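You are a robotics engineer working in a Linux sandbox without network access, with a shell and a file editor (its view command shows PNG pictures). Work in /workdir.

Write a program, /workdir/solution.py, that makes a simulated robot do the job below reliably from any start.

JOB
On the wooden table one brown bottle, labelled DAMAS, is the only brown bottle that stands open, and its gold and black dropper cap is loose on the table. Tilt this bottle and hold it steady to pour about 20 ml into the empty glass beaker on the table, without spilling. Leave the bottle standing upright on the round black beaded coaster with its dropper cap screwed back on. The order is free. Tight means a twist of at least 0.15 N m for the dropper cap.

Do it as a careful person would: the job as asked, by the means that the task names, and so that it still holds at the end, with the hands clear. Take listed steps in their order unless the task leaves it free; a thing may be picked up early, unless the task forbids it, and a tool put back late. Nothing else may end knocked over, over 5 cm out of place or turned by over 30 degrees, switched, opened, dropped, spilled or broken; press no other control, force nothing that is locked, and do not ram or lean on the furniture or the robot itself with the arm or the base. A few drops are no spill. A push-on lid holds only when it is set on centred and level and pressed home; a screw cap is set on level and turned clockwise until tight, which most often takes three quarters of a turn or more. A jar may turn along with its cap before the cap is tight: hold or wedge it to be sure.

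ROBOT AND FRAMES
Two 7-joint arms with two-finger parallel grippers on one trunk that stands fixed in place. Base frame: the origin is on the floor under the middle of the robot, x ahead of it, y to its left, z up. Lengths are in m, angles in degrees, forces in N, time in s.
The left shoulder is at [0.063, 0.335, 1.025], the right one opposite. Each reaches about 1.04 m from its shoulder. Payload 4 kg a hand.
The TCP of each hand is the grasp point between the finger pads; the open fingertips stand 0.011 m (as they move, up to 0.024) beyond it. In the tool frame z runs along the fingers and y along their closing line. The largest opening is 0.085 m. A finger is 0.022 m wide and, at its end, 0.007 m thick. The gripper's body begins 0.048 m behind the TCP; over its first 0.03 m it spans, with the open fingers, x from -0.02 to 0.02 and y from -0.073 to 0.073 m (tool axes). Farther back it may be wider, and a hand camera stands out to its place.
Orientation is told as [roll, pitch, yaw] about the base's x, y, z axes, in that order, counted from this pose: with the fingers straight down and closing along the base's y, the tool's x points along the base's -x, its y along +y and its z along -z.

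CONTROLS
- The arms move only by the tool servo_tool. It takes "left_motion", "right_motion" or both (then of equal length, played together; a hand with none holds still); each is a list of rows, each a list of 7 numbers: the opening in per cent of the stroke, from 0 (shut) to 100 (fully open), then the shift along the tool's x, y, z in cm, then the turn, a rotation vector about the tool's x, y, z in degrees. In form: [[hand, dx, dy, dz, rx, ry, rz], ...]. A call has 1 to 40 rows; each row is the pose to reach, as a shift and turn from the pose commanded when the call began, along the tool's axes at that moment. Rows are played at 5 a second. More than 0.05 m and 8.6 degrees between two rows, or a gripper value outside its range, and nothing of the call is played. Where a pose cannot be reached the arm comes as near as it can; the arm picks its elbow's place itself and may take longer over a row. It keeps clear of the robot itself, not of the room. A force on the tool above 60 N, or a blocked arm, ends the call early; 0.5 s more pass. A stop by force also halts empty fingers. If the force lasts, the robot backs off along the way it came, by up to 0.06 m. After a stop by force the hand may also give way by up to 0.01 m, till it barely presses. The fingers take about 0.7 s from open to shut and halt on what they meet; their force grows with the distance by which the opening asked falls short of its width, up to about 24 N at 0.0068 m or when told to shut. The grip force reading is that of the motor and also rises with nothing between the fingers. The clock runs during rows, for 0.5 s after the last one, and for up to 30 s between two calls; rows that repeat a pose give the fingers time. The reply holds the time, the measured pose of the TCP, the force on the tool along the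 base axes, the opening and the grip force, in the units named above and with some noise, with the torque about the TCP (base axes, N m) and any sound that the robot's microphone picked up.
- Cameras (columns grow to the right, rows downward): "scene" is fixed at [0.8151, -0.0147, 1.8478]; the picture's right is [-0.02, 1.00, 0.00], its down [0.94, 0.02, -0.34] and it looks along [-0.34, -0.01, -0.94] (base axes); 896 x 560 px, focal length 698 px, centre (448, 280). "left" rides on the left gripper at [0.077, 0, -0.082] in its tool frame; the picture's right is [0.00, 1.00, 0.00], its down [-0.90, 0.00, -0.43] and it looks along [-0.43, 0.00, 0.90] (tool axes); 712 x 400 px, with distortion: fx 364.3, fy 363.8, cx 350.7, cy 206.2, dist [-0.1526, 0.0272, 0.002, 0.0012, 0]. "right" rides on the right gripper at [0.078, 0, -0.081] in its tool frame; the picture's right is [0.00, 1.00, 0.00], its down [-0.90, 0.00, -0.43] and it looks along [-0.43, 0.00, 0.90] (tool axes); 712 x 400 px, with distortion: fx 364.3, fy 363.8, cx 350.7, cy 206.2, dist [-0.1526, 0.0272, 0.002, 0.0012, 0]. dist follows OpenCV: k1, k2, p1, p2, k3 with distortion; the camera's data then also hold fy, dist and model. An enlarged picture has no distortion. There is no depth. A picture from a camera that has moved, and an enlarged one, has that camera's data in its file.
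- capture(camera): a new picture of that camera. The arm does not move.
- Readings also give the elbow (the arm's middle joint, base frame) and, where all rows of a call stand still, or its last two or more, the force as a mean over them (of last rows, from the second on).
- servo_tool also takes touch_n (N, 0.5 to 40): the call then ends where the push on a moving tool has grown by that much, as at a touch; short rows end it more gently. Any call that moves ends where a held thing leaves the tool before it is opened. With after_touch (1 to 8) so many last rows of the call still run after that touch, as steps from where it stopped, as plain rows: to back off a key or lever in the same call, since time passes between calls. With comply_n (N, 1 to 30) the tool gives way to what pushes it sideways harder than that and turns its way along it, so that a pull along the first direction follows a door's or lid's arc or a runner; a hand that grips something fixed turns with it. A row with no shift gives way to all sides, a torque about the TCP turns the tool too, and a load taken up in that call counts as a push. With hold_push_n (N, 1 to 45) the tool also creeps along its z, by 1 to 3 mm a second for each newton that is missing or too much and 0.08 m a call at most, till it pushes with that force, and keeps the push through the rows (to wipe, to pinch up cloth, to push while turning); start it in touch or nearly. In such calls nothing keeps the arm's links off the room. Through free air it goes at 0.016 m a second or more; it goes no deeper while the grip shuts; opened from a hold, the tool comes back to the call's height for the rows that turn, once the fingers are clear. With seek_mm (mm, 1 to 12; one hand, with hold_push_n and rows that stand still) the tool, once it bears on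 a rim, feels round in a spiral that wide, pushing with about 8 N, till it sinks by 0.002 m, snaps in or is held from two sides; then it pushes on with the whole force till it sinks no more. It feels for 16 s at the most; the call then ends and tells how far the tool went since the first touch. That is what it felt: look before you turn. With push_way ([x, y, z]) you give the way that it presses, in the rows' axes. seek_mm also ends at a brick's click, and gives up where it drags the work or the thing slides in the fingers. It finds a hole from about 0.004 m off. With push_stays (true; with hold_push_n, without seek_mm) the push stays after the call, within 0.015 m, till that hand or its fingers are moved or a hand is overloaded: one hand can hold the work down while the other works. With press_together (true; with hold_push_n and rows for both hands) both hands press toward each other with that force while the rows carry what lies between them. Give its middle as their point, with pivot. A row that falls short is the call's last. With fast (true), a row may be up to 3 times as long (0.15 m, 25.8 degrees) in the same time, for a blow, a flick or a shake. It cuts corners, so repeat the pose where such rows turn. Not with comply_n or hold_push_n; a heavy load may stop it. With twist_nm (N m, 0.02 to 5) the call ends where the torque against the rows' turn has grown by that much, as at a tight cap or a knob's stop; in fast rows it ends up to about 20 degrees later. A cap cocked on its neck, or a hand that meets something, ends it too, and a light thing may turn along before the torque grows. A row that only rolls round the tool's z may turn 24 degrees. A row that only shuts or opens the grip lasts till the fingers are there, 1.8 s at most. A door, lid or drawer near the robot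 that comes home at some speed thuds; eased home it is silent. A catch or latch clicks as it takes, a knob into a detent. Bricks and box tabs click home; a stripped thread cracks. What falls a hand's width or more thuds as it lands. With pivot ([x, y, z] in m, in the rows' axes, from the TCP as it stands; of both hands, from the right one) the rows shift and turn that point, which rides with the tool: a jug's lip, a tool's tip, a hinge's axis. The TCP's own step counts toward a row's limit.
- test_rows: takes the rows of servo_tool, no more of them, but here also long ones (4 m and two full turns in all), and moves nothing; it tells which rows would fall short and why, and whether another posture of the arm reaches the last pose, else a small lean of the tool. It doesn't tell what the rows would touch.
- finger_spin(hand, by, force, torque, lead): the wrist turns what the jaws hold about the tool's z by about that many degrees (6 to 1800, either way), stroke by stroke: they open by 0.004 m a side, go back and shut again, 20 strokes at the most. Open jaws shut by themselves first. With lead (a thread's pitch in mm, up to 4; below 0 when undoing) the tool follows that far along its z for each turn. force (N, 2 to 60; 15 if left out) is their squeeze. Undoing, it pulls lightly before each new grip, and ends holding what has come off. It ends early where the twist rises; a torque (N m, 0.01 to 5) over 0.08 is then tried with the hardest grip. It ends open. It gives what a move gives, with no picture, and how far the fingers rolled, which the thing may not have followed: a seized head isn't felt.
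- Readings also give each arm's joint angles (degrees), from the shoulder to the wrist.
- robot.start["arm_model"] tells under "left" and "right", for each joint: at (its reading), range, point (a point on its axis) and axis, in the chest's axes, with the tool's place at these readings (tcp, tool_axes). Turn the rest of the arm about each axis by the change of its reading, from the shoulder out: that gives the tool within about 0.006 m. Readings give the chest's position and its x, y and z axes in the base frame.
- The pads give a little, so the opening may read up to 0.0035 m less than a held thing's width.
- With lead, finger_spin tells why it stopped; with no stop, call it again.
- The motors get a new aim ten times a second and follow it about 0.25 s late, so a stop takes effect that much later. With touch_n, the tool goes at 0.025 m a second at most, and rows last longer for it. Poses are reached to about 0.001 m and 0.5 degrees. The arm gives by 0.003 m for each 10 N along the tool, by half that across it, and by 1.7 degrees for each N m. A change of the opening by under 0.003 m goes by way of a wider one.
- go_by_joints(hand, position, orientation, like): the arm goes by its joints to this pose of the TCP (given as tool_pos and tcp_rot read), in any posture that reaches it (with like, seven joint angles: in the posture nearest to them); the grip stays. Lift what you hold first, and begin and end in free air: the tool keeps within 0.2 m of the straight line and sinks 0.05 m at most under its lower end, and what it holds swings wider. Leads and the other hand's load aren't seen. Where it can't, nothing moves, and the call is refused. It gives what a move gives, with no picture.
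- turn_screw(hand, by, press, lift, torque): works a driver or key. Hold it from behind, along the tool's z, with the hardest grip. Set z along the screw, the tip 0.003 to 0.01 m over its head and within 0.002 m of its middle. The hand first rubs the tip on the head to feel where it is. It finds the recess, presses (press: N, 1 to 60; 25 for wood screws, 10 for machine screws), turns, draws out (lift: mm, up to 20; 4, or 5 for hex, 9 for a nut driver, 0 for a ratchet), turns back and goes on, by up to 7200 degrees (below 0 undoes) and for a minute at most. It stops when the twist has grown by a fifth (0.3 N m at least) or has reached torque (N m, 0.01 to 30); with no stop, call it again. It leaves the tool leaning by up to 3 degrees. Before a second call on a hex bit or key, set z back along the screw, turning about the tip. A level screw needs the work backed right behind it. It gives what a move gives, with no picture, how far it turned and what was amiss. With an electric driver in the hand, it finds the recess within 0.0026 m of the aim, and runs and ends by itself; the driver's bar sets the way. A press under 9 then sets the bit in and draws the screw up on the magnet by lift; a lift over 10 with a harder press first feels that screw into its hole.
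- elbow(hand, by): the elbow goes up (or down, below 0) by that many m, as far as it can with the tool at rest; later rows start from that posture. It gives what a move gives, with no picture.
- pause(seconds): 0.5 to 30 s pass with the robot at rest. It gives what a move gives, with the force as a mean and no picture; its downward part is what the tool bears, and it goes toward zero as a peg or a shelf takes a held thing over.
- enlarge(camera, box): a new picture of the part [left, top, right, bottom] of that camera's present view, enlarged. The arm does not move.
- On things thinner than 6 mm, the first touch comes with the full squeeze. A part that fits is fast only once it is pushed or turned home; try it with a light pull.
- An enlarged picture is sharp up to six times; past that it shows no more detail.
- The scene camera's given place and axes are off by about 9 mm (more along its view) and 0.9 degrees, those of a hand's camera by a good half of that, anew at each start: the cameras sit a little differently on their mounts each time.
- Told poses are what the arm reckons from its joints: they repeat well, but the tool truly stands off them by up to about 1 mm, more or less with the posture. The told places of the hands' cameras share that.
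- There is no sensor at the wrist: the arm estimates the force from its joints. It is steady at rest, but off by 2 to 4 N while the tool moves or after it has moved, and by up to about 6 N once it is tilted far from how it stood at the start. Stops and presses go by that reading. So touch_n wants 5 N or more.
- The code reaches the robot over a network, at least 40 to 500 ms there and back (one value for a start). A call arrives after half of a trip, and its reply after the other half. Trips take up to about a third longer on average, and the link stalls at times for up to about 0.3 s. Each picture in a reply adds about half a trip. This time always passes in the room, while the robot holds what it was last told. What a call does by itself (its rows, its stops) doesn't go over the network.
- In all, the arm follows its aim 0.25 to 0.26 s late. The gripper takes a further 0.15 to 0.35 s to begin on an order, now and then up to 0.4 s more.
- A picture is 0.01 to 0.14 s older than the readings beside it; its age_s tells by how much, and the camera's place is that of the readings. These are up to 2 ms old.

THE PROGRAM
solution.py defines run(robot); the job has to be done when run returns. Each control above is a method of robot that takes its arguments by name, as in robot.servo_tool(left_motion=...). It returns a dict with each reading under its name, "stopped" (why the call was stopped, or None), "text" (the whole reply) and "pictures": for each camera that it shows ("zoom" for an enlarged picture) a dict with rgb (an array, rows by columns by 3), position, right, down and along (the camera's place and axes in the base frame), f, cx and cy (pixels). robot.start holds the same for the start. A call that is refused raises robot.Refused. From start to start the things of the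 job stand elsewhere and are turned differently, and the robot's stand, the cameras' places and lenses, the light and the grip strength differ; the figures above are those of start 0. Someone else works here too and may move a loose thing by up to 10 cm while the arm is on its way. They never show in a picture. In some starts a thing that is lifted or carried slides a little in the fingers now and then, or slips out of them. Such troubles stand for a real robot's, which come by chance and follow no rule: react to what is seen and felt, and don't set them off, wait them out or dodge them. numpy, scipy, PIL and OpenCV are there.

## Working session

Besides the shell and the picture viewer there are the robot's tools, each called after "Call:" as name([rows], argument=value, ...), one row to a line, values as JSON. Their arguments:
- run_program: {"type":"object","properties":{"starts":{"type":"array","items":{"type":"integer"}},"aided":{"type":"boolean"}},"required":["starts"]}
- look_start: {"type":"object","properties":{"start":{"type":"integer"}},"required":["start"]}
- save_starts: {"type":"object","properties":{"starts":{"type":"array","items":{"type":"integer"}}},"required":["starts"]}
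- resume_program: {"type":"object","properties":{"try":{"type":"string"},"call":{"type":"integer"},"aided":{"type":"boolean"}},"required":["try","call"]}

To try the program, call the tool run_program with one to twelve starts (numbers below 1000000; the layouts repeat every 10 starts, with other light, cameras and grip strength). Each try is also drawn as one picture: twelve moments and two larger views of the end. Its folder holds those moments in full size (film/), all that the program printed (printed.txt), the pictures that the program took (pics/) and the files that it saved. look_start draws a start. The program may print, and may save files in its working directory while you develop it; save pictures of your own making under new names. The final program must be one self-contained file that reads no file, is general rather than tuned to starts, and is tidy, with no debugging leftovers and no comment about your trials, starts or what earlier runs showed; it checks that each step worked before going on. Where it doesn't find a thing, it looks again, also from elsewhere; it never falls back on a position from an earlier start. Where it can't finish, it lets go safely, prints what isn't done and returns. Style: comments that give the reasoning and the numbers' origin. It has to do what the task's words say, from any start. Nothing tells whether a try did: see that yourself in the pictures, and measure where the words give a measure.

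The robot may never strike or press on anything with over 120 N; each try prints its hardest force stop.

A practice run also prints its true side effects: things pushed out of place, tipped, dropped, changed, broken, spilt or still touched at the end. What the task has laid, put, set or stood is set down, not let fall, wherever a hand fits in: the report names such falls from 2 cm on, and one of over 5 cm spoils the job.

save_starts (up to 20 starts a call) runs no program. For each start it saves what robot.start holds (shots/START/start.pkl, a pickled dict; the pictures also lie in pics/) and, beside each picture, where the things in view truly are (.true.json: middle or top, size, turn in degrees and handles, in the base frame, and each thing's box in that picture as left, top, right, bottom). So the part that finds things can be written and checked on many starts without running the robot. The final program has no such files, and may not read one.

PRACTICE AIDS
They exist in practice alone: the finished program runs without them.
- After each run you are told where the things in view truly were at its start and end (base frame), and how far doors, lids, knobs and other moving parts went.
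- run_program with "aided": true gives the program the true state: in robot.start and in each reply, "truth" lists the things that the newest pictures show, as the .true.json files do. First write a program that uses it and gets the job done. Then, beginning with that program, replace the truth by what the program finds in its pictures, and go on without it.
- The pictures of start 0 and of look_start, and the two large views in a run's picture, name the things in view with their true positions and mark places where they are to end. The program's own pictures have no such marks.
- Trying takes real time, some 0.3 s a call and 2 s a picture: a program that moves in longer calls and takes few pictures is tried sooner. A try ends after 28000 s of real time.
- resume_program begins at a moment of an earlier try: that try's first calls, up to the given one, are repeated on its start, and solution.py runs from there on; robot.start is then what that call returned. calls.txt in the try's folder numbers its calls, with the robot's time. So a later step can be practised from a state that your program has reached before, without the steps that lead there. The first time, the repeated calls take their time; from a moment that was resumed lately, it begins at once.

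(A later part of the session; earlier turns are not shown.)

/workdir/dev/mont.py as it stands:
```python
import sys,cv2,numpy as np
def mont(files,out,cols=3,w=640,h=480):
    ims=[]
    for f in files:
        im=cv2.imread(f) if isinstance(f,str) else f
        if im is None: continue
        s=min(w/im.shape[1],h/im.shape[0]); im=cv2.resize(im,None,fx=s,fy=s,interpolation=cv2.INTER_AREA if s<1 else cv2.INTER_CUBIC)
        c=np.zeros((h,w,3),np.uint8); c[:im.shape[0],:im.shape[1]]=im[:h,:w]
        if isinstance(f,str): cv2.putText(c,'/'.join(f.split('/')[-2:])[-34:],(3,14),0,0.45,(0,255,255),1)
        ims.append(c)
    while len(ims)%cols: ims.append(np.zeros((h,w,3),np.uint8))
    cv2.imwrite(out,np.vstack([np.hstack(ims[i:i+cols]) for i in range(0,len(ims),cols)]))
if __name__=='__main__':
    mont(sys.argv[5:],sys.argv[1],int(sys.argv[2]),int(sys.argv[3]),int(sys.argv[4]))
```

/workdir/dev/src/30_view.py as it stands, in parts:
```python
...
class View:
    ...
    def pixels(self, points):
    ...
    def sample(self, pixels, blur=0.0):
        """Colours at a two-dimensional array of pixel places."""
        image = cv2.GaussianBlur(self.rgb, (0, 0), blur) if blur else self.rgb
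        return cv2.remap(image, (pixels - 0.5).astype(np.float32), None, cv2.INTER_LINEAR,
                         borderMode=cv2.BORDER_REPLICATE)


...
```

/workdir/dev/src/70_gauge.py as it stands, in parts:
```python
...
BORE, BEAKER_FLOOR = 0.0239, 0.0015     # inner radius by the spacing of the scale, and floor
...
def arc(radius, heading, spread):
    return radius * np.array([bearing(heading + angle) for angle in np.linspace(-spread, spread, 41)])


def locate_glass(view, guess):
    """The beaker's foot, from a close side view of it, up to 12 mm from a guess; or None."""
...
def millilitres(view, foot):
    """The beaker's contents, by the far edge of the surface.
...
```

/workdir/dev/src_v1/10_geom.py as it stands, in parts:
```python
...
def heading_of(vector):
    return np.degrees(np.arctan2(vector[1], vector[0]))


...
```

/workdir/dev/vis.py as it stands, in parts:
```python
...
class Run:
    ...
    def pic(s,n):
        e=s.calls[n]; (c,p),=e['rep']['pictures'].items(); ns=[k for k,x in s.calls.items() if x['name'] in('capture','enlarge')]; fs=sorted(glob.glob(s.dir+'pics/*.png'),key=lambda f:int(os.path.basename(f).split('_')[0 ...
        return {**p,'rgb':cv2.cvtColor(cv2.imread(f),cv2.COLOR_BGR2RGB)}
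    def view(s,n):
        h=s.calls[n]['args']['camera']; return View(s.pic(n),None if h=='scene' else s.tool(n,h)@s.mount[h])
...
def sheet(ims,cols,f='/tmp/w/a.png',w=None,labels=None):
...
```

View /tmp/w/a.png

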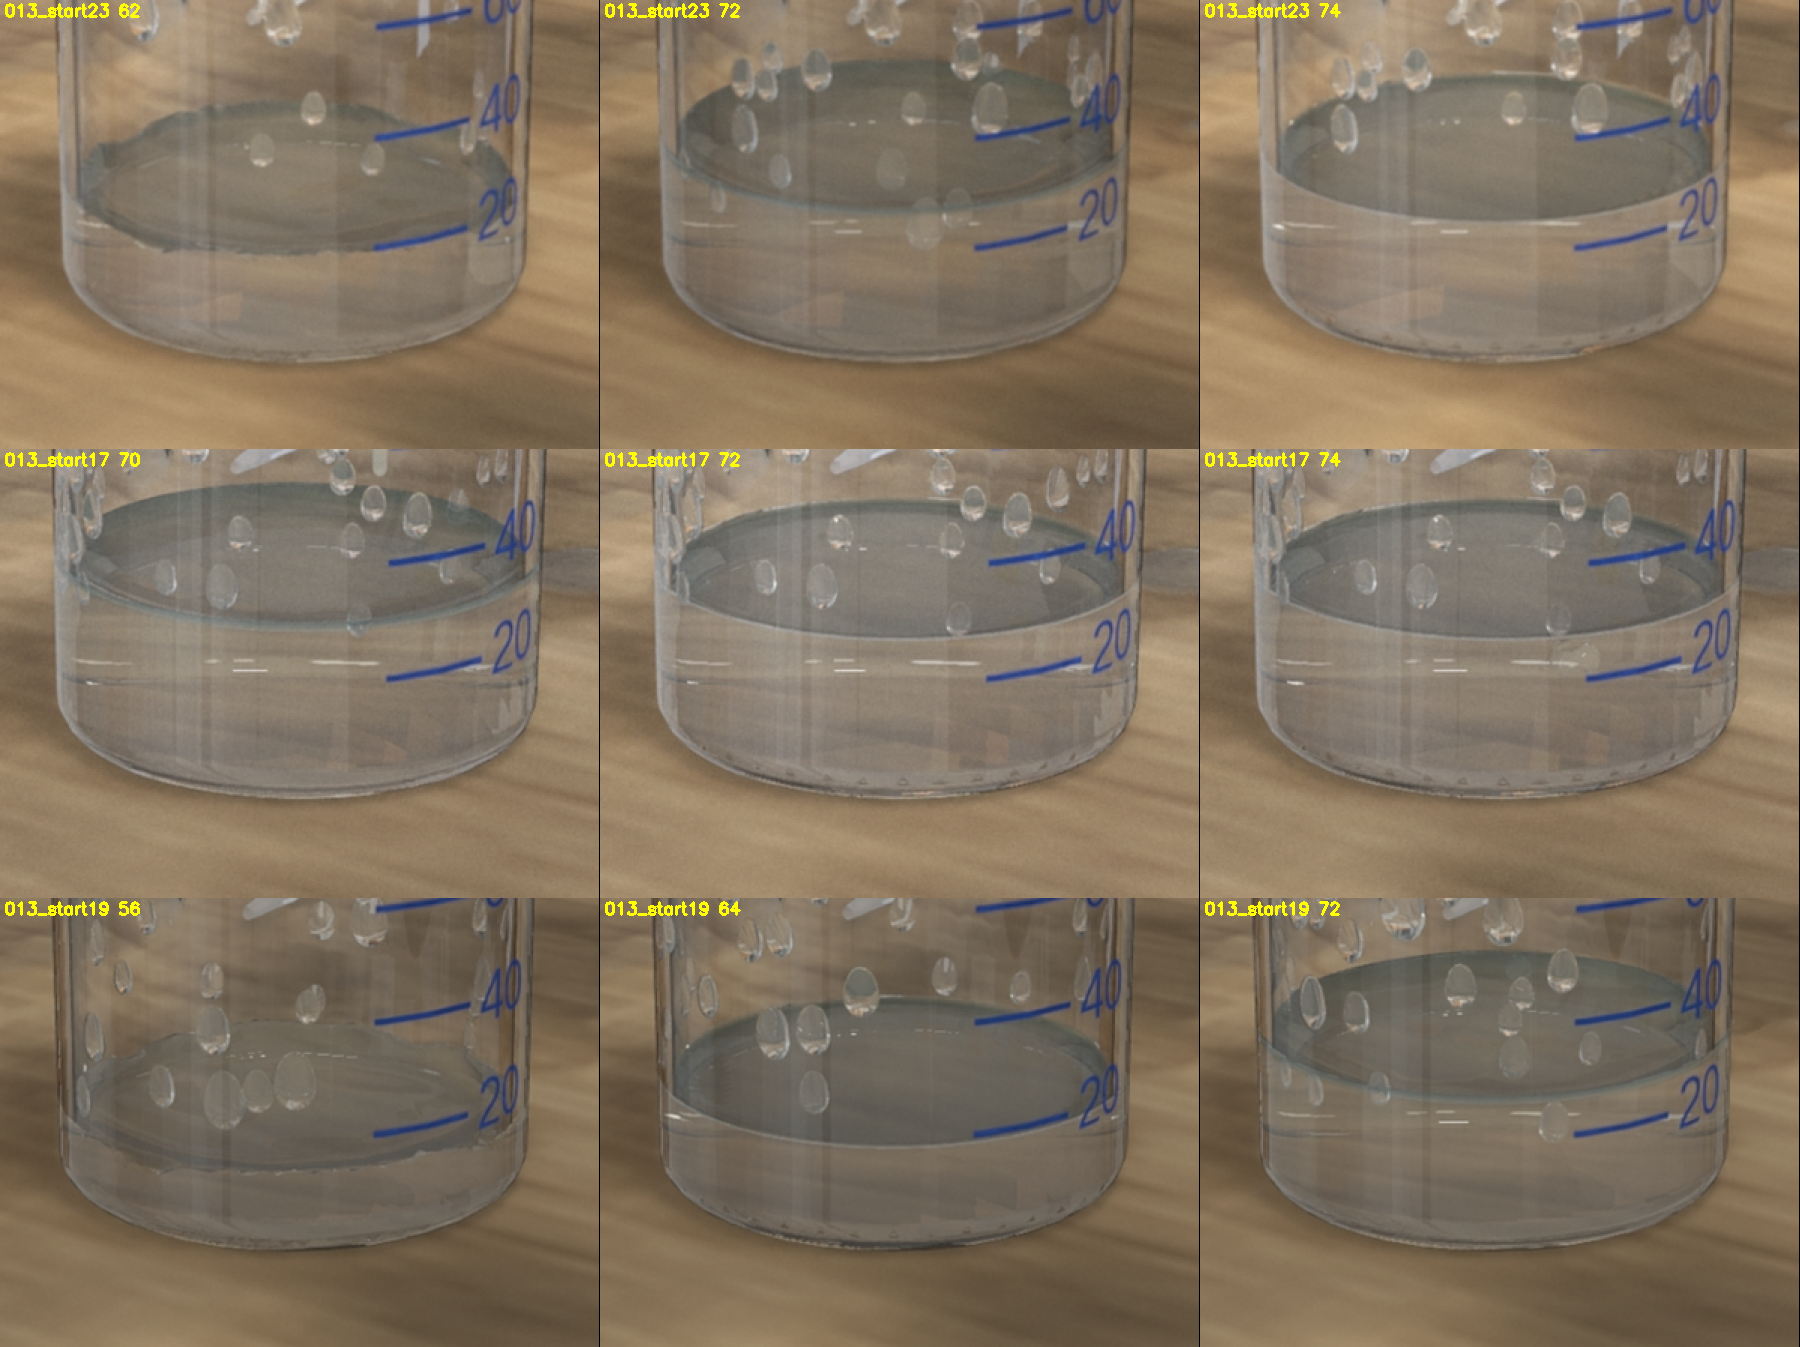

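```bash
cd /workdir; cat > /tmp/w/g.py <<'E'
exec(open('/workdir/dev/vis.py').read())
def nearedge(view,foot):
    heights=np.arange(-0.002,0.028,0.0001)
    pts=foot+arc(BORE,heading_of(view.camera.at-foot),50)+heights[:,None,None]*Z
    t=np.log(view.sample(view.pixels(pts),0.7).mean(-1)+5)
    steps=np.clip(t[:-6]-t[6:],-0.3,0.3).mean(1)
    return 1e6*np.pi*BORE**2*(heights[3+steps.argmax()]-BEAKER_FLOOR),steps.max()
for s in (10,14,15,16,17,18,19,23):
  r=Run(f'013_start{s}'); foot=[e for e in r.events if e['name']=='@beaker'][-1]['foot']; n0=[e for e in r.events if e['name']=='@beaker'][-1]['n']
  n1=[e for e in r.events if e['name']=='@step' and e['step']=='park_bottle'][0]['n']
  ns=[n for n,e in r.calls.items() if e['name']=='enlarge' and n0<=n<n1]
  out=[];prev=None;first=None
  for n in ns:
    v=r.view(n); ml=millilitres(v,foot); q=millilitres.q[1].max(); a,b=nearedge(v,foot)
    pts=foot+np.array([arc(rr,0,180) for rr in np.arange(0.002,0.018,0.001)])+0.003*Z
    c=np.log(v.sample(v.pixels(pts),1.0)+5); blue=(c[...,2]-c[...,0]).mean(); first=blue if first is None else first
    out.append(f'{n}: far {ml:4.1f} {q:.2f} near {a:4.1f} {b:.2f} blue {blue-first:.3f}')
  print('###',s); 
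  k=(len(out)+2)//3
  for i in range(k): print('  |  '.join(out[i::k]))
E
python3 /tmp/w/g.py
```

```text
### 10
26: far  2.3 0.07 near -1.1 0.20 blue 0.000  |  44: far  2.7 0.07 near -1.1 0.16 blue 0.012  |  62: far 17.0 0.09 near -3.2 0.11 blue 0.125
28: far  2.3 0.07 near -1.1 0.19 blue 0.002  |  46: far  2.3 0.07 near -1.1 0.16 blue 0.013  |  64: far 15.6 0.12 near 17.4 0.24 blue 0.153
30: far  2.3 0.07 near -1.1 0.18 blue 0.005  |  48: far  2.7 0.07 near -1.1 0.15 blue 0.011  |  66: far 23.1 0.14 near -3.2 0.11 blue 0.089
32: far  2.3 0.07 near -1.1 0.19 blue 0.004  |  50: far  4.1 0.05 near -3.2 0.11 blue 0.027  |  68: far 27.1 0.11 near -3.2 0.12 blue 0.079
34: far  2.7 0.07 near -1.1 0.18 blue 0.002  |  52: far 45.0 0.05 near -3.2 0.10 blue 0.117  |  70: far 23.1 0.14 near 24.4 0.18 blue 0.101
36: far  2.3 0.07 near -1.1 0.19 blue 0.003  |  54: far  9.9 0.06 near  9.9 0.11 blue 0.111  |  72: far 23.1 0.14 near 24.8 0.19 blue 0.100
38: far  2.3 0.07 near -1.1 0.18 blue 0.004  |  56: far  9.9 0.06 near  9.9 0.11 blue 0.111  |  74: far 23.1 0.13 near 24.8 0.18 blue 0.100
40: far  2.3 0.07 near -1.1 0.19 blue 0.004  |  58: far 13.8 0.06 near -3.1 0.11 blue 0.132
42: far  2.7 0.07 near -1.1 0.16 blue 0.015  |  60: far 17.0 0.08 near 16.7 0.13 blue 0.127
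### 14
26: far  2.7 0.05 near -1.1 0.10 blue 0.000  |  40: far  3.1 0.05 near -0.9 0.09 blue -0.003  |  54: far  0.0 0.04 near 12.2 0.10 blue 0.097
28: far  2.7 0.06 near -0.9 0.09 blue -0.003  |  42: far  3.1 0.05 near  2.9 0.08 blue 0.003  |  56: far 12.7 0.04 near 18.5 0.08 blue 0.100
30: far  3.1 0.05 near -0.9 0.09 blue -0.003  |  44: far  3.1 0.05 near  2.9 0.08 blue 0.004  |  58: far 14.5 0.07 near 18.3 0.10 blue 0.086
32: far  3.1 0.05 near -0.9 0.08 blue -0.002  |  46: far  2.7 0.05 near  2.7 0.08 blue 0.003  |  60: far 19.6 0.09 near 18.5 0.08 blue 0.105
34: far  3.1 0.05 near -1.1 0.09 blue -0.003  |  48: far  2.7 0.05 near  2.7 0.08 blue 0.001  |  62: far 19.2 0.09 near 18.8 0.14 blue 0.096
36: far  3.1 0.05 near -0.9 0.08 blue -0.002  |  50: far  3.4 0.06 near  0.0 0.09 blue 0.063  |  64: far 20.6 0.12 near 18.8 0.12 blue 0.091
38: far  3.1 0.05 near -0.9 0.09 blue -0.003  |  52: far  8.4 0.08 near 39.3 0.08 blue 0.104  |  66: far 18.1 0.11 near 18.7 0.22 blue 0.128
### 15
27: far  2.3 0.05 near -1.1 0.22 blue 0.000  |  41: far  2.7 0.05 near -0.9 0.22 blue 0.004  |  55: far  5.6 0.13 near  7.0 0.17 blue 0.163
29: far  2.7 0.05 near -0.9 0.22 blue 0.003  |  43: far  2.7 0.05 near -0.9 0.21 blue 0.038  |  57: far  5.9 0.13 near  7.5 0.17 blue 0.161
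31: far  2.7 0.05 near -0.9 0.22 blue 0.007  |  45: far  2.7 0.05 near -0.9 0.20 blue 0.041  |  59: far 14.9 0.09 near -3.1 0.09 blue 0.114
33: far  2.7 0.05 near -0.9 0.23 blue 0.004  |  47: far  2.7 0.05 near -0.9 0.20 blue 0.039  |  61: far 15.3 0.12 near 15.3 0.09 blue 0.119
35: far  2.7 0.05 near -0.9 0.23 blue 0.004  |  49: far  2.7 0.05 near -0.9 0.21 blue 0.039  |  63: far 19.6 0.13 near -3.1 0.08 blue 0.117
37: far  2.7 0.05 near -0.9 0.22 blue 0.005  |  51: far  2.7 0.04 near -0.5 0.13 blue 0.080  |  65: far 20.6 0.12 near 21.7 0.10 blue 0.098
39: far  2.7 0.05 near -0.9 0.22 blue 0.003  |  53: far  8.4 0.10 near -3.1 0.08 blue 0.105  |  67: far 19.2 0.12 near 18.8 0.17 blue 0.137
### 16
26: far  0.0 0.04 near -1.1 0.18 blue 0.000  |  44: far  0.0 0.04 near -0.9 0.16 blue 0.010  |  62: far 16.7 0.06 near -3.2 0.10 blue 0.145
28: far  0.0 0.04 near -1.1 0.18 blue -0.007  |  46: far  0.0 0.04 near -0.9 0.16 blue 0.009  |  64: far 15.3 0.10 near 15.8 0.26 blue 0.171
30: far  0.0 0.04 near -1.1 0.18 blue -0.006  |  48: far  0.0 0.04 near -0.9 0.16 blue 0.006  |  66: far 21.4 0.14 near 21.0 0.12 blue 0.130
32: far  0.0 0.04 near -1.1 0.18 blue -0.005  |  50: far  0.0 0.04 near 14.0 0.15 blue 0.060  |  68: far 25.7 0.14 near  1.3 0.17 blue 0.106
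34: far  0.0 0.04 near -1.1 0.18 blue -0.007  |  52: far  9.5 0.06 near -3.1 0.09 blue 0.124  |  70: far 26.7 0.14 near 25.3 0.12 blue 0.101
36: far  0.0 0.04 near -1.1 0.17 blue -0.004  |  54: far  9.5 0.06 near -3.1 0.09 blue 0.125  |  72: far 22.8 0.13 near 23.5 0.24 blue 0.124
38: far  0.0 0.04 near -1.1 0.17 blue -0.004  |  56: far  9.5 0.06 near -3.1 0.10 blue 0.124  |  74: far 22.8 0.13 near 23.5 0.24 blue 0.124
40: far  0.0 0.04 near -1.1 0.17 blue -0.005  |  58: far 14.5 0.05 near -3.2 0.10 blue 0.126
42: far  0.0 0.04 near -0.9 0.16 blue 0.009  |  60: far 16.7 0.06 near -3.2 0.10 blue 0.146
### 17
26: far  2.7 0.05 near -1.1 0.22 blue 0.000  |  44: far  2.3 0.07 near  2.3 0.11 blue 0.081  |  62: far 18.8 0.10 near -3.6 0.11 blue 0.088
28: far  2.7 0.05 near -1.1 0.22 blue -0.001  |  46: far  2.3 0.07 near -3.6 0.11 blue 0.079  |  64: far 17.8 0.12 near 17.9 0.27 blue 0.126
30: far  2.7 0.05 near -1.1 0.21 blue 0.002  |  48: far  2.3 0.07 near -3.6 0.11 blue 0.079  |  66: far 24.9 0.13 near -1.1 0.15 blue 0.076
32: far  2.7 0.05 near -1.1 0.22 blue 0.001  |  50: far  3.8 0.04 near -3.8 0.11 blue 0.106  |  68: far 29.6 0.14 near -1.1 0.16 blue 0.049
34: far  2.7 0.05 near -1.1 0.21 blue 0.003  |  52: far 11.7 0.04 near -3.6 0.11 blue 0.118  |  70: far 30.3 0.14 near -1.1 0.17 blue 0.046
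36: far  2.7 0.05 near -1.1 0.22 blue 0.003  |  54: far 12.0 0.06 near -3.6 0.11 blue 0.123  |  72: far 27.5 0.13 near 27.3 0.26 blue 0.066
38: far  2.7 0.05 near -1.3 0.21 blue 0.003  |  56: far 10.9 0.14 near 11.7 0.25 blue 0.159  |  74: far 28.2 0.13 near 27.3 0.25 blue 0.062
40: far  2.7 0.05 near -1.1 0.22 blue 0.001  |  58: far 16.7 0.04 near 18.3 0.12 blue 0.109
42: far  3.1 0.06 near -1.1 0.14 blue 0.034  |  60: far 18.8 0.10 near 18.7 0.12 blue 0.097
### 18
26: far  3.1 0.07 near -1.3 0.21 blue 0.000  |  44: far  3.4 0.06 near -0.5 0.09 blue 0.037  |  62: far 17.0 0.14 near 17.2 0.24 blue 0.135
28: far  3.4 0.07 near -1.1 0.20 blue 0.002  |  46: far  3.4 0.07 near -0.5 0.09 blue 0.036  |  64: far 17.0 0.14 near 17.4 0.24 blue 0.136
30: far  3.4 0.07 near -1.3 0.18 blue 0.003  |  48: far  3.4 0.07 near -0.7 0.09 blue 0.036  |  66: far 24.6 0.14 near 24.0 0.11 blue 0.080
32: far  3.4 0.07 near -1.1 0.19 blue 0.003  |  50: far  4.1 0.06 near -2.7 0.08 blue 0.065  |  68: far 26.7 0.14 near 26.6 0.11 blue 0.072
34: far  3.4 0.07 near -1.1 0.19 blue 0.003  |  52: far 12.0 0.11 near -2.7 0.07 blue 0.081  |  70: far 28.2 0.14 near 27.8 0.09 blue 0.065
36: far  3.4 0.07 near -0.9 0.20 blue 0.004  |  54: far 11.7 0.11 near -2.7 0.08 blue 0.103  |  72: far 28.5 0.14 near 28.4 0.10 blue 0.068
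38: far  3.4 0.07 near -1.1 0.19 blue 0.002  |  56: far 13.1 0.12 near 13.1 0.09 blue 0.101  |  74: far 25.3 0.14 near 25.8 0.24 blue 0.085
40: far  3.4 0.07 near -1.1 0.19 blue 0.004  |  58: far 16.3 0.07 near -2.9 0.08 blue 0.103
42: far  3.4 0.07 near -0.7 0.09 blue 0.036  |  60: far 18.1 0.12 near 18.8 0.11 blue 0.103
### 19
26: far  2.3 0.04 near -1.1 0.15 blue 0.000  |  44: far  2.3 0.05 near -0.7 0.11 blue 0.041  |  62: far 16.7 0.11 near 17.6 0.25 blue 0.125
28: far  2.3 0.04 near -1.1 0.15 blue -0.001  |  46: far  2.3 0.06 near -0.5 0.09 blue 0.078  |  64: far 17.4 0.10 near 17.9 0.26 blue 0.121
30: far  2.3 0.04 near -1.1 0.15 blue -0.000  |  48: far  2.0 0.06 near  2.5 0.10 blue 0.078  |  66: far 24.2 0.13 near 22.4 0.17 blue 0.067
32: far  2.3 0.04 near -1.1 0.15 blue -0.001  |  50: far  0.0 0.03 near -3.1 0.08 blue 0.074  |  68: far 25.7 0.14 near  0.9 0.19 blue 0.058
34: far  2.3 0.04 near -1.1 0.15 blue 0.001  |  52: far  9.2 0.09 near 11.7 0.12 blue 0.094  |  70: far 26.0 0.14 near 25.7 0.14 blue 0.051
36: far  2.3 0.04 near -1.1 0.15 blue 0.000  |  54: far 11.7 0.05 near 12.2 0.12 blue 0.113  |  72: far 27.1 0.14 near 26.6 0.15 blue 0.047
38: far  2.3 0.04 near -1.1 0.14 blue 0.003  |  56: far 11.7 0.05 near 13.5 0.10 blue 0.110  |  74: far 24.9 0.13 near 24.8 0.23 blue 0.064
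40: far  2.3 0.04 near -1.1 0.15 blue 0.001  |  58: far 15.6 0.05 near -3.1 0.09 blue 0.090
42: far  2.3 0.06 near -0.9 0.15 blue 0.039  |  60: far 18.5 0.09 near 18.5 0.17 blue 0.090
### 23
26: far  2.3 0.06 near -1.3 0.18 blue 0.000  |  44: far  2.7 0.06 near -0.7 0.20 blue 0.063  |  62: far 18.8 0.11 near 18.3 0.15 blue 0.106
28: far  2.3 0.06 near -1.3 0.18 blue -0.001  |  46: far  2.7 0.05 near -0.9 0.20 blue 0.062  |  64: far 17.8 0.11 near 17.6 0.25 blue 0.151
30: far  2.7 0.05 near -1.1 0.19 blue 0.000  |  48: far  2.3 0.05 near -0.9 0.20 blue 0.062  |  66: far 22.8 0.14 near -0.9 0.14 blue 0.099
32: far  2.7 0.05 near -1.3 0.18 blue 0.001  |  50: far  3.4 0.05 near -0.5 0.16 blue 0.074  |  68: far 26.4 0.11 near 25.1 0.12 blue 0.089
34: far  2.7 0.05 near -1.3 0.18 blue -0.000  |  52: far  9.2 0.05 near -3.4 0.08 blue 0.097  |  70: far 27.8 0.11 near 26.0 0.12 blue 0.081
36: far  2.7 0.05 near -1.1 0.18 blue 0.003  |  54: far  8.4 0.08 near -3.4 0.08 blue 0.111  |  72: far 28.5 0.11 near -0.9 0.12 blue 0.077
38: far  2.7 0.05 near -1.1 0.18 blue 0.002  |  56: far  7.7 0.13 near  8.1 0.21 blue 0.163  |  74: far 24.2 0.11 near 25.1 0.25 blue 0.092
40: far  2.7 0.05 near -1.1 0.18 blue -0.000  |  58: far 15.6 0.06 near 12.2 0.09 blue 0.114
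42: far  2.7 0.05 near -0.9 0.17 blue 0.038  |  60: far 19.2 0.11 near -3.4 0.08 blue 0.110
```

```bash
cd /workdir; cat > /tmp/w/g.py <<'E'
exec(open('/workdir/dev/vis.py').read())
r=Run('013_start23')
for n in range(108,140):
    e=r.calls[n]; print(n,e['name'],e['args'].get('camera',''))
ns=[n for n,e in r.calls.items() if e['name'] in('capture','enlarge') and 110<=n<140]
sheet([(255*(r.pic(n)['rgb']/255)**0.75).astype(np.uint8)[...,::-1] for n in ns],4,labels=[f"{n} {r.calls[n]['args']['camera']}" for n in ns])
E
python3 /tmp/w/g.py
```

```text
108 servo_tool 
109 servo_tool 
110 capture right
111 capture left
112 enlarge left
113 capture left
114 enlarge left
115 servo_tool 
116 capture right
117 servo_tool 
118 capture left
119 enlarge left
120 capture left
121 enlarge left
122 capture right
123 servo_tool 
124 capture right
125 capture left
126 servo_tool 
127 capture right
128 servo_tool 
129 capture right
130 servo_tool 
131 servo_tool 
132 capture left
133 servo_tool 
134 finger_spin 
135 servo_tool 
136 servo_tool 
137 capture right
138 servo_tool 
139 go_by_joints 
```

View /tmp/w/a.png

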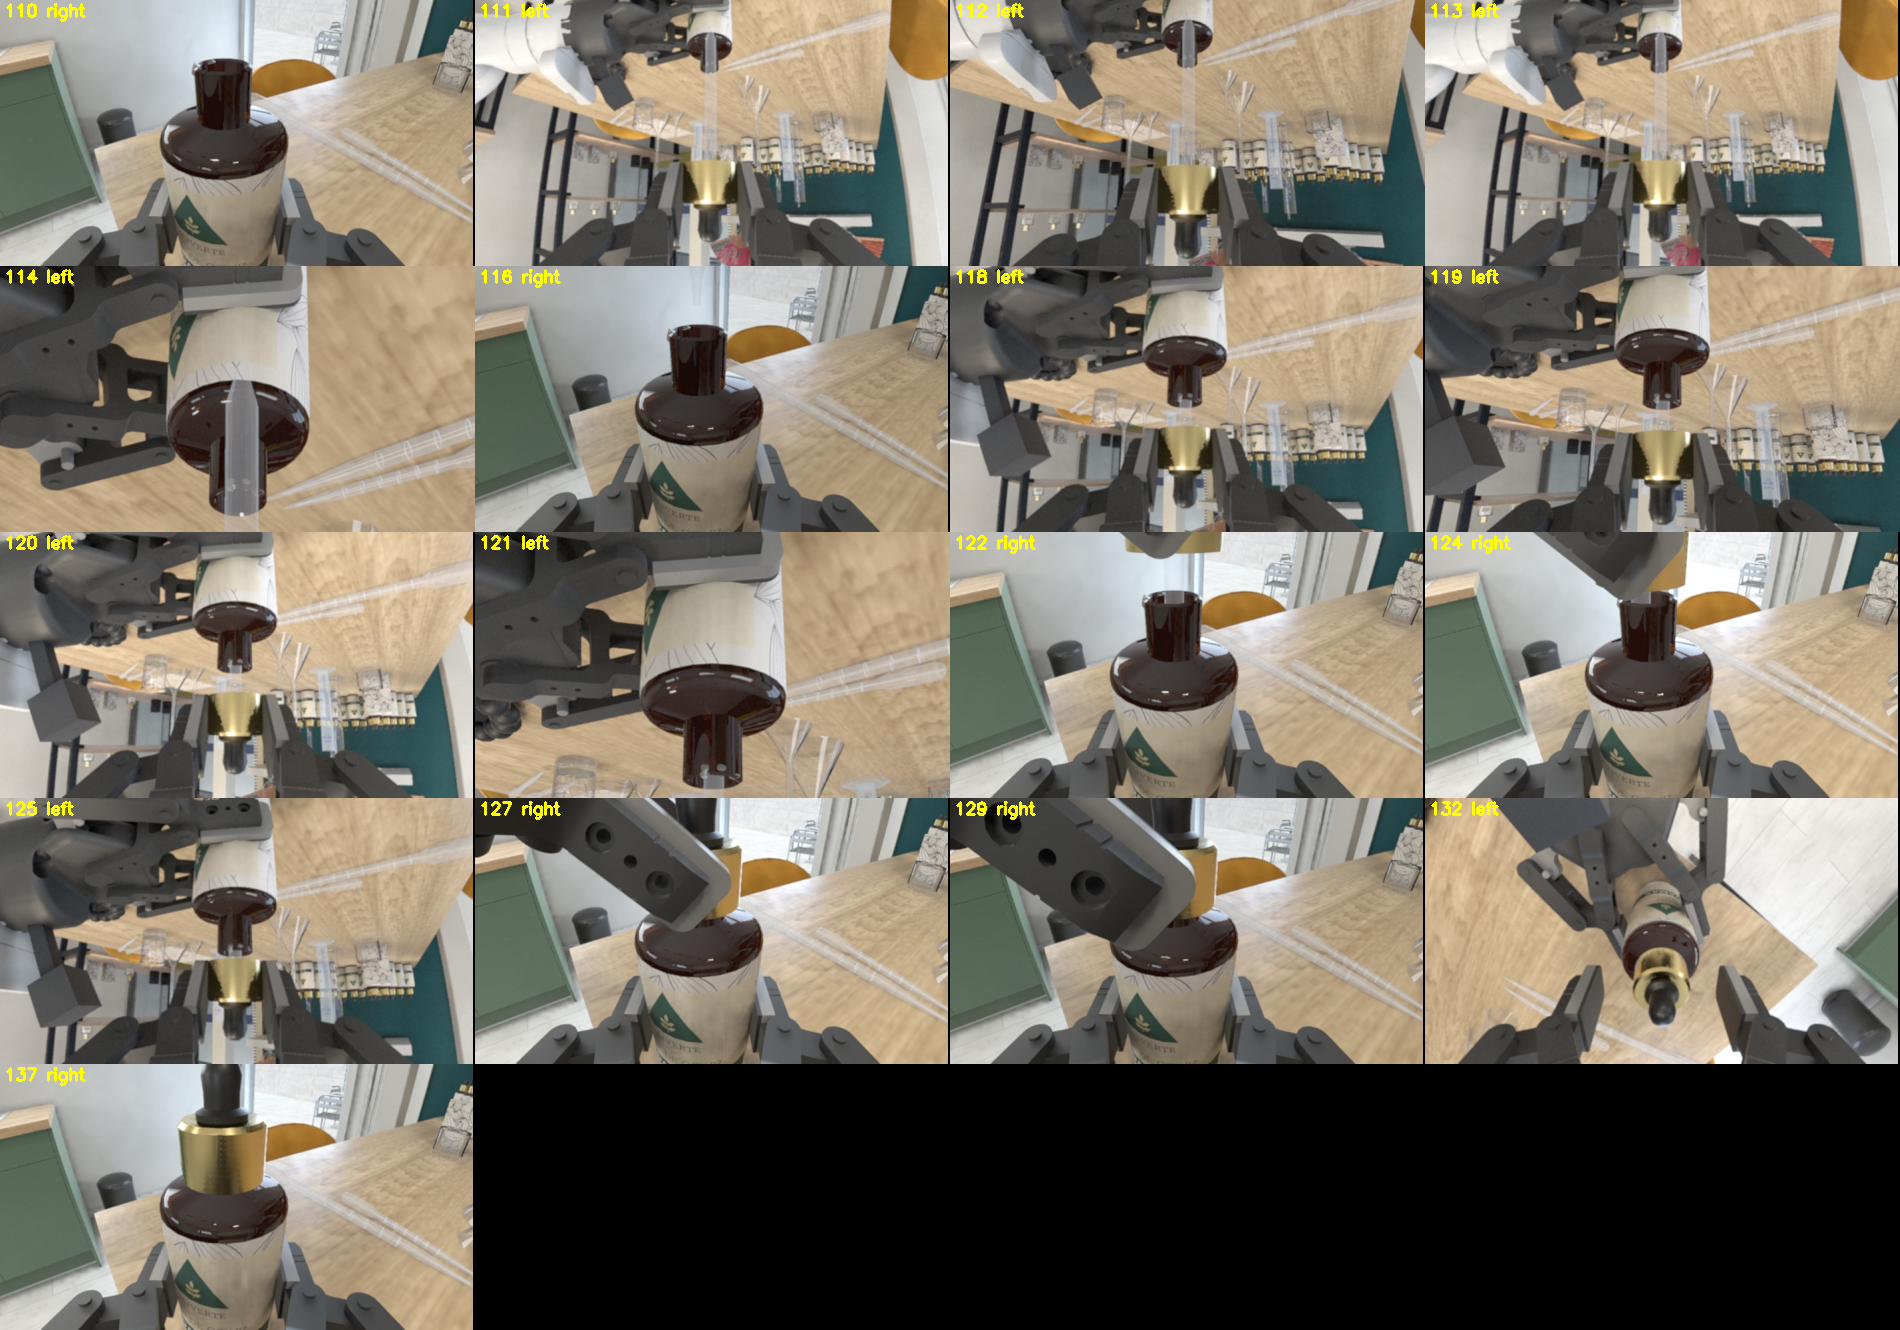

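```bash
cd /workdir; cat > /tmp/w/g.py <<'E'
exec(open('/workdir/dev/vis.py').read())
ims=[];lab=[]
for s in (10,14,15,16,18,19,23):
  r=Run(f'013_start{s}')
  ev=[e for e in r.events if e['name']=='@check_load' and e['thing']=='cap'][1]
  n=ev['n']+4
  for m in (n-6,n,n+2):
    assert r.calls[m]['args']['camera']=='right',(s,m)
    im=r.pic(m)['rgb']; ims.append((255*(im[0:170,240:470]/255)**0.7).astype(np.uint8)[...,::-1]); lab.append(f'{s} {m}')
sheet([cv2.resize(i,None,fx=2,fy=2,interpolation=cv2.INTER_CUBIC) for i in ims],6,labels=lab)
E
python3 /tmp/w/g.py
```

```text
(no output)
```

View /tmp/w/a.png

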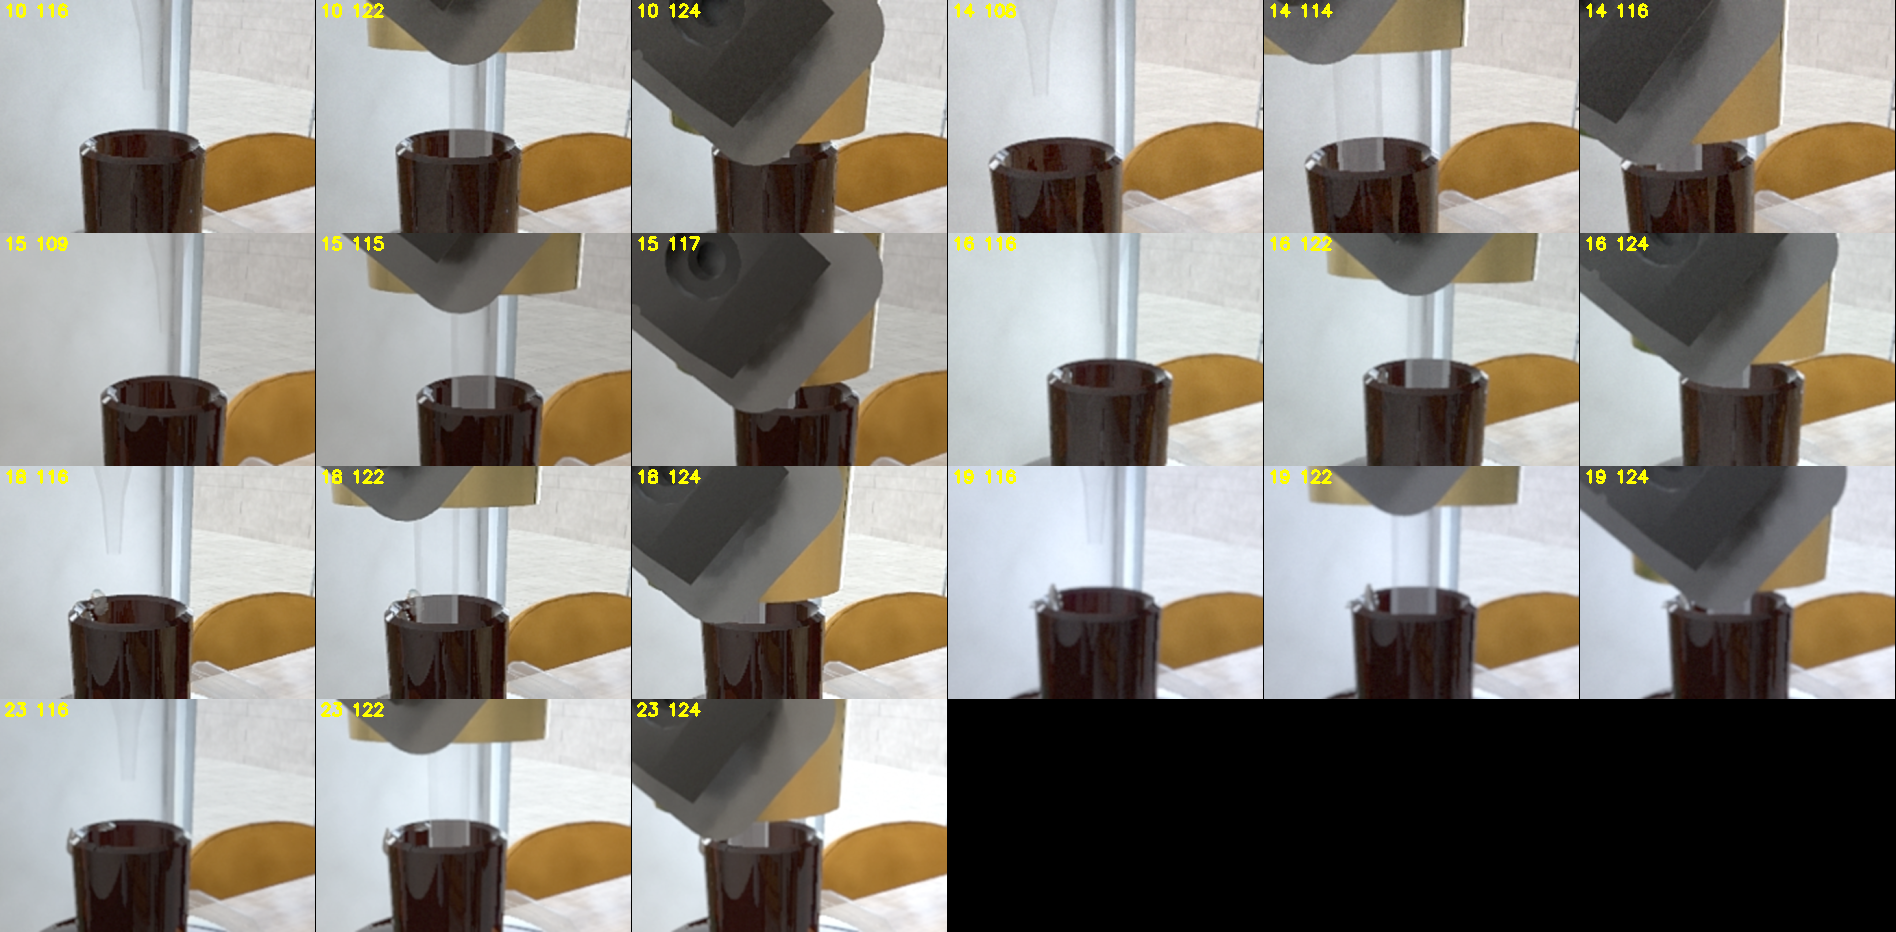

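```bash
cd /workdir; cat > /tmp/w/g.py <<'E'
exec(open('/workdir/dev/vis.py').read())
def level(view,foot):
    heights=np.arange(0.002,0.028,0.0001); toward=heading_of(view.camera.at-foot)
    def colours(h): return np.log(view.sample(view.pixels(foot+arc(BORE,h,50)+heights[:,None,None]*Z),0.7)+5)
    grey=colours(toward).mean(-1); c=colours(toward+180); blue=cv2.blur(c[...,2]-c[...,0],(1,13))
    near=np.pad(np.clip(grey[:-6]-grey[6:],-0.3,0.3).mean(1),3)
    far=np.pad(np.clip(blue[:-20]-blue[20:],-0.15,0.15).mean(1),10,mode='edge')
    k=(near+1.5*far).argmax()
    return 1e6*np.pi*BORE**2*(heights[k]-BEAKER_FLOOR),near[k],far[k]
for s in (10,14,15,16,17,18,19,23):
  r=Run(f'013_start{s}'); foot=[e for e in r.events if e['name']=='@beaker'][-1]['foot']; n0=[e for e in r.events if e['name']=='@beaker'][-1]['n']
  n1=[e for e in r.events if e['name']=='@step' and e['step']=='park_bottle'][0]['n']
  ns=[n for n,e in r.calls.items() if e['name']=='enlarge' and n0<=n<n1]
  out=[]
  for n in ns[:1]+ns[8::1]:
    v=r.view(n); a,b,c=level(v,foot); f=locate_glass(v,np.array([*foot[:2],r.table]))
    out.append(f'{n}: {a:4.1f} {b:.2f} {c:.2f} {"None" if f is None else np.round((f-foot)*1000,0)} {np.round(locate_glass.q,2)}'.ljust(58))
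  print('###',s); 
  k=(len(out)+2)//3
  for i in range(k): print('|'.join(out[i::k]))
E
python3 /tmp/w/g.py
```

```text
### 10
26:  1.8 0.04 0.07 [-0.  0.  0.] [0.45 0.22 0.2 ]         |52:  9.7 0.06 0.02 [ 0. -1. -1.] [0.44 0.15 0.1 ]         |64: 17.4 0.24 0.10 [ 0. -1. -1.] [0.39 0.23 0.05]         
42:  1.8 0.05 0.07 [-0.  1.  0.] [0.43 0.21 0.15]         |54:  9.9 0.11 0.05 [ 1. -1. -2.] [0.45 0.16 0.1 ]         |66: 23.1 0.10 0.14 [ 0. -1. -2.] [0.39 0.19 0.12]         
44:  1.8 0.05 0.07 [0. 0. 0.] [0.46 0.22 0.15]            |56:  9.9 0.11 0.05 [ 1. -1. -2.] [0.45 0.15 0.1 ]         |68: 26.2 0.09 0.10 [ 0. -1. -2.] [0.36 0.18 0.12]         
46:  1.8 0.05 0.07 [-0.  1.  0.] [0.44 0.22 0.15]         |58: 15.1 0.06 0.05 [ 1. -1. -2.] [0.45 0.19 0.1 ]         |70: 24.4 0.17 0.12 [ 0. -1. -1.] [0.38 0.19 0.06]         
48:  1.8 0.05 0.07 [0. 0. 0.] [0.45 0.22 0.14]            |60: 16.7 0.12 0.08 [ 0. -1. -1.] [0.4  0.23 0.1 ]         |72: 24.8 0.19 0.11 [ 1. -1. -2.] [0.38 0.17 0.06]         
50:  2.7 0.03 0.04 [-0.  0. -1.] [0.44 0.22 0.11]         |62: 17.2 0.10 0.09 [ 0. -1. -1.] [0.4  0.23 0.1 ]         |74: 24.6 0.18 0.11 [ 0. -1. -1.] [0.37 0.19 0.02]         
### 14
26:  2.9 0.08 0.06 [-0.  0.  0.] [0.11 0.05 0.1 ]         |50:  3.2 0.06 0.07 [ 0. -0. -1.] [0.12 0.05 0.07]         |60: 18.8 0.07 0.10 [ 1. -1. -2.] [0.11 0.08 0.08]         
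42:  2.9 0.08 0.06 [ 0. -0. -0.] [0.1  0.05 0.05]         |52:  8.3 0.01 0.07 [ 0. -0. -1.] [0.11 0.05 0.07]         |62: 18.8 0.14 0.11 [ 1. -1. -1.] [0.1  0.09 0.08]         
44:  2.9 0.08 0.06 [ 0. -0. -0.] [0.1  0.06 0.05]         |54: 12.2 0.10 0.03 [ 1. -1. -1.] [0.11 0.07 0.07]         |64: 21.4 0.11 0.11 [ 1. -1. -2.] [0.08 0.09 0.08]         
46:  2.7 0.08 0.06 [ 0. -0. -0.] [0.11 0.05 0.05]         |56: 12.9 0.07 0.04 [ 0. -0. -1.] [0.11 0.07 0.07]         |66: 18.7 0.22 0.12 [ 1. -1. -1.] [0.05 0.09 0.06]         
48:  2.7 0.08 0.06 [ 0. -0. -0.] [0.11 0.05 0.05]         |58: 14.9 0.01 0.07 [ 1. -1. -1.] [0.1  0.07 0.08]         
### 15
27:  2.3 0.09 0.06 [-0.  0.  0.] [0.36 0.13 0.29]         |51:  2.5 0.09 0.04 [-0.  0.  0.] [0.32 0.13 0.11]         |61: 15.3 0.09 0.11 [ 0. -1. -1.] [0.32 0.12 0.05]         
43:  2.3 0.10 0.05 [-0.  0.  0.] [0.32 0.13 0.23]         |53:  8.4 0.03 0.10 [-0.  0. -1.] [0.32 0.13 0.05]         |63: 18.5 0.06 0.12 [ 0. -1. -1.] [0.31 0.12 0.04]         
45:  2.3 0.10 0.06 [-0.  0.  0.] [0.32 0.13 0.24]         |55:  7.0 0.17 0.12 [-0.  1.  1.] [0.32 0.12 0.06]         |65: 21.4 0.10 0.13 [ 1. -1. -2.] [0.3  0.11 0.04]         
47:  2.3 0.10 0.05 [-0.  0.  0.] [0.31 0.13 0.23]         |57:  7.5 0.17 0.12 [-0.  0.  0.] [0.33 0.13 0.07]         |67: 18.8 0.17 0.12 [ 0. -1. -0.] [0.3  0.12 0.07]         
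49:  2.3 0.11 0.05 [-0.  0.  0.] [0.31 0.13 0.24]         |59: 15.3 0.07 0.09 [-0. -0. -1.] [0.32 0.13 0.04]         
### 16
26:  2.0 0.08 0.04 [-0.  0.  0.] [0.21 0.27 0.2 ]         |52:  9.9 0.07 0.06 [ 1. -1. -2.] [0.21 0.27 0.1 ]         |64: 15.8 0.26 0.11 [ 0. -0. -1.] [0.23 0.27 0.06]         
42:  2.2 0.08 0.04 [ 0. -1. -0.] [0.21 0.28 0.18]         |54:  9.5 0.06 0.07 [ 0. -0. -1.] [0.22 0.27 0.1 ]         |66: 21.0 0.12 0.14 [ 0. -0. -1.] [0.23 0.19 0.11]         
44:  2.2 0.08 0.04 [ 0. -0. -0.] [0.21 0.28 0.18]         |56:  9.5 0.06 0.07 [ 0. -0. -1.] [0.22 0.28 0.1 ]         |68: 24.2 0.12 0.12 [ 1. -1. -2.] [0.23 0.25 0.11]         
46:  2.0 0.08 0.04 [ 0. -1. -0.] [0.21 0.28 0.18]         |58: 18.3 0.09 0.02 [ 0. -0. -1.] [0.24 0.29 0.1 ]         |70: 25.3 0.12 0.12 [ 1. -1. -2.] [0.2  0.24 0.11]         
48:  2.2 0.08 0.04 [ 0. -0. -0.] [0.21 0.28 0.18]         |60: 16.9 0.09 0.07 [ 1. -1. -2.] [0.23 0.27 0.1 ]         |72: 23.5 0.24 0.12 [ 1. -1. -2.] [0.23 0.24 0.07]         
50: 14.0 0.16 0.00 [ 0. -0. -1.] [0.22 0.29 0.1 ]         |62: 16.5 0.08 0.07 [ 1. -1. -2.] [0.25 0.27 0.11]         |74: 23.5 0.24 0.12 [ 1. -1. -2.] [0.22 0.24 0.04]         
### 17
26:  2.0 0.10 0.05 [-0.  0.  0.] [0.37 0.2  0.21]         |52: 12.0 0.08 0.04 [-0.  0. -1.] [0.37 0.15 0.11]         |64: 17.9 0.27 0.11 [-0.  0. -1.] [0.34 0.16 0.11]         
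42:  2.2 0.11 0.06 [-0.  0.  0.] [0.38 0.2  0.14]         |54: 12.0 0.04 0.06 [-0.  0. -1.] [0.37 0.16 0.11]         |66: 24.4 0.13 0.11 [-0.  0. -1.] [0.34 0.14 0.11]         
44:  2.3 0.11 0.07 [-0.  0. -1.] [0.39 0.21 0.11]         |56: 11.7 0.25 0.14 [-0.  0. -1.] [0.35 0.16 0.11]         |68: 28.2 0.09 0.13 [-0.  1. -1.] [0.32 0.1  0.11]         
46:  2.2 0.09 0.06 [-0.  0. -1.] [0.38 0.2  0.12]         |58: 18.3 0.13 0.03 [-0.  0. -1.] [0.34 0.17 0.11]         |70: 29.6 0.11 0.14 [-0.  0. -1.] [0.31 0.08 0.11]         
48:  2.2 0.09 0.06 [-0.  0. -1.] [0.37 0.21 0.11]         |60: 18.7 0.12 0.10 [-0.  0. -1.] [0.35 0.16 0.11]         |72: 27.3 0.25 0.12 [-0.  1. -1.] [0.33 0.11 0.11]         
50:  2.9 0.04 0.04 [-0.  0. -1.] [0.38 0.19 0.11]         |62: 18.3 0.08 0.09 [-0.  0. -1.] [0.33 0.15 0.11]         |74: 27.3 0.25 0.13 [-0.  0. -1.] [0.32 0.12 0.1 ]         
### 18
26:  2.7 0.08 0.08 [-1.  1.  1.] [0.19 0.15 0.29]         |52: 12.2 0.07 0.11 [-0.  1. -0.] [0.18 0.15 0.05]         |64: 17.4 0.24 0.14 [ 0. -1. -1.] [0.17 0.14 0.07]         
42:  2.9 0.09 0.07 [-0.  1.  0.] [0.17 0.15 0.15]         |54: 12.4 0.06 0.10 [-0.  1. -0.] [0.17 0.15 0.04]         |66: 24.0 0.11 0.13 [ 1. -1. -1.] [0.18 0.2  0.08]         
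44:  2.9 0.08 0.07 [-0.  1.  0.] [0.17 0.15 0.15]         |56: 13.1 0.09 0.12 [-0.  1. -0.] [0.2  0.15 0.04]         |68: 26.7 0.11 0.14 [ 1. -1. -1.] [0.18 0.15 0.08]         
46:  2.9 0.08 0.07 [-1.  1.  1.] [0.18 0.15 0.16]         |58: 17.2 0.05 0.06 [ 1. -1. -1.] [0.18 0.14 0.06]         |70: 27.8 0.09 0.14 [ 0. -0. -1.] [0.18 0.15 0.09]         
48:  2.9 0.09 0.07 [-0.  1.  0.] [0.17 0.15 0.15]         |60: 18.8 0.11 0.10 [ 0. -1. -1.] [0.18 0.17 0.06]         |72: 28.4 0.10 0.14 [ 0. -1. -1.] [0.17 0.14 0.09]         
50:  3.1 0.06 0.05 [-0.  1. -0.] [0.19 0.15 0.04]         |62: 17.2 0.24 0.14 [ 0. -1. -1.] [0.18 0.15 0.07]         |74: 25.8 0.24 0.14 [-1.  1.  0.] [0.17 0.15 0.05]         
### 19
26:  2.3 0.07 0.05 [-0.  0.  0.] [0.25 0.26 0.16]         |52:  9.2 0.00 0.09 [-0.  0. -1.] [0.26 0.29 0.09]         |64: 17.9 0.26 0.10 [-0.  1. -0.] [0.26 0.26 0.05]         
42:  2.3 0.05 0.06 [0. 0. 0.] [0.25 0.26 0.14]            |54: 12.2 0.12 0.04 [-0.  0. -1.] [0.25 0.29 0.09]         |66: 22.4 0.17 0.12 [-0.  0. -1.] [0.21 0.26 0.09]         
44:  2.5 0.09 0.05 [-0.  1.  0.] [0.26 0.25 0.1 ]         |56: 13.3 0.10 0.03 [-0.  1. -1.] [0.26 0.29 0.09]         |68: 24.8 0.14 0.14 [-0.  0. -1.] [0.2  0.24 0.1 ]         
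46:  2.5 0.09 0.06 [0. 0. 0.] [0.25 0.26 0.09]            |58: 18.3 0.08 0.04 [ 0.  0. -1.] [0.26 0.27 0.1 ]         |70: 25.7 0.14 0.14 [-0.  0. -1.] [0.21 0.24 0.1 ]         
48:  2.5 0.10 0.05 [-0.  1. -1.] [0.26 0.25 0.09]         |60: 18.5 0.16 0.10 [-0.  0. -1.] [0.26 0.28 0.09]         |72: 26.6 0.15 0.14 [-0.  0. -1.] [0.21 0.22 0.1 ]         
50: 18.1 0.07 0.01 [-0.  1. -1.] [0.27 0.3  0.09]         |62: 17.6 0.25 0.10 [-0.  1. -1.] [0.26 0.28 0.05]         |74: 24.8 0.23 0.13 [-0.  0. -1.] [0.21 0.23 0.06]         
### 23
26:  2.3 0.10 0.06 [ 0. -0. -0.] [0.27 0.15 0.14]         |52:  8.1 0.06 0.04 [ 1. -1. -2.] [0.26 0.17 0.08]         |64: 17.6 0.25 0.12 [ 1. -1. -2.] [0.22 0.17 0.09]         
42:  2.3 0.10 0.06 [ 0. -0. -0.] [0.26 0.16 0.12]         |54:  9.3 0.05 0.06 [ 0. -0. -2.] [0.27 0.17 0.08]         |66: 22.1 0.10 0.13 [ 0. -0. -2.] [0.19 0.17 0.1 ]         
44:  2.3 0.10 0.06 [ 0. -0. -0.] [0.26 0.16 0.11]         |56:  8.1 0.21 0.13 [ 1. -1. -2.] [0.25 0.17 0.09]         |68: 25.3 0.11 0.11 [ 0. -0. -2.] [0.17 0.17 0.09]         
46:  2.3 0.10 0.06 [ 0. -0. -0.] [0.27 0.16 0.12]         |58: 15.4 0.02 0.06 [ 0. -0. -2.] [0.27 0.17 0.08]         |70: 26.2 0.12 0.10 [ 0. -0. -2.] [0.18 0.16 0.1 ]         
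48:  2.3 0.10 0.06 [ 0. -0. -0.] [0.27 0.16 0.12]         |60: 18.3 0.08 0.11 [ 0. -0. -2.] [0.22 0.16 0.09]         |72: 26.9 0.12 0.10 [ 0. -0. -2.] [0.18 0.16 0.09]         
50:  2.7 0.11 0.06 [-0.  0.  0.] [0.26 0.16 0.09]         |62: 18.3 0.15 0.12 [ 0. -0. -2.] [0.23 0.17 0.08]         |74: 25.1 0.25 0.11 [ 1. -1. -2.] [0.18 0.16 0.07]         
```

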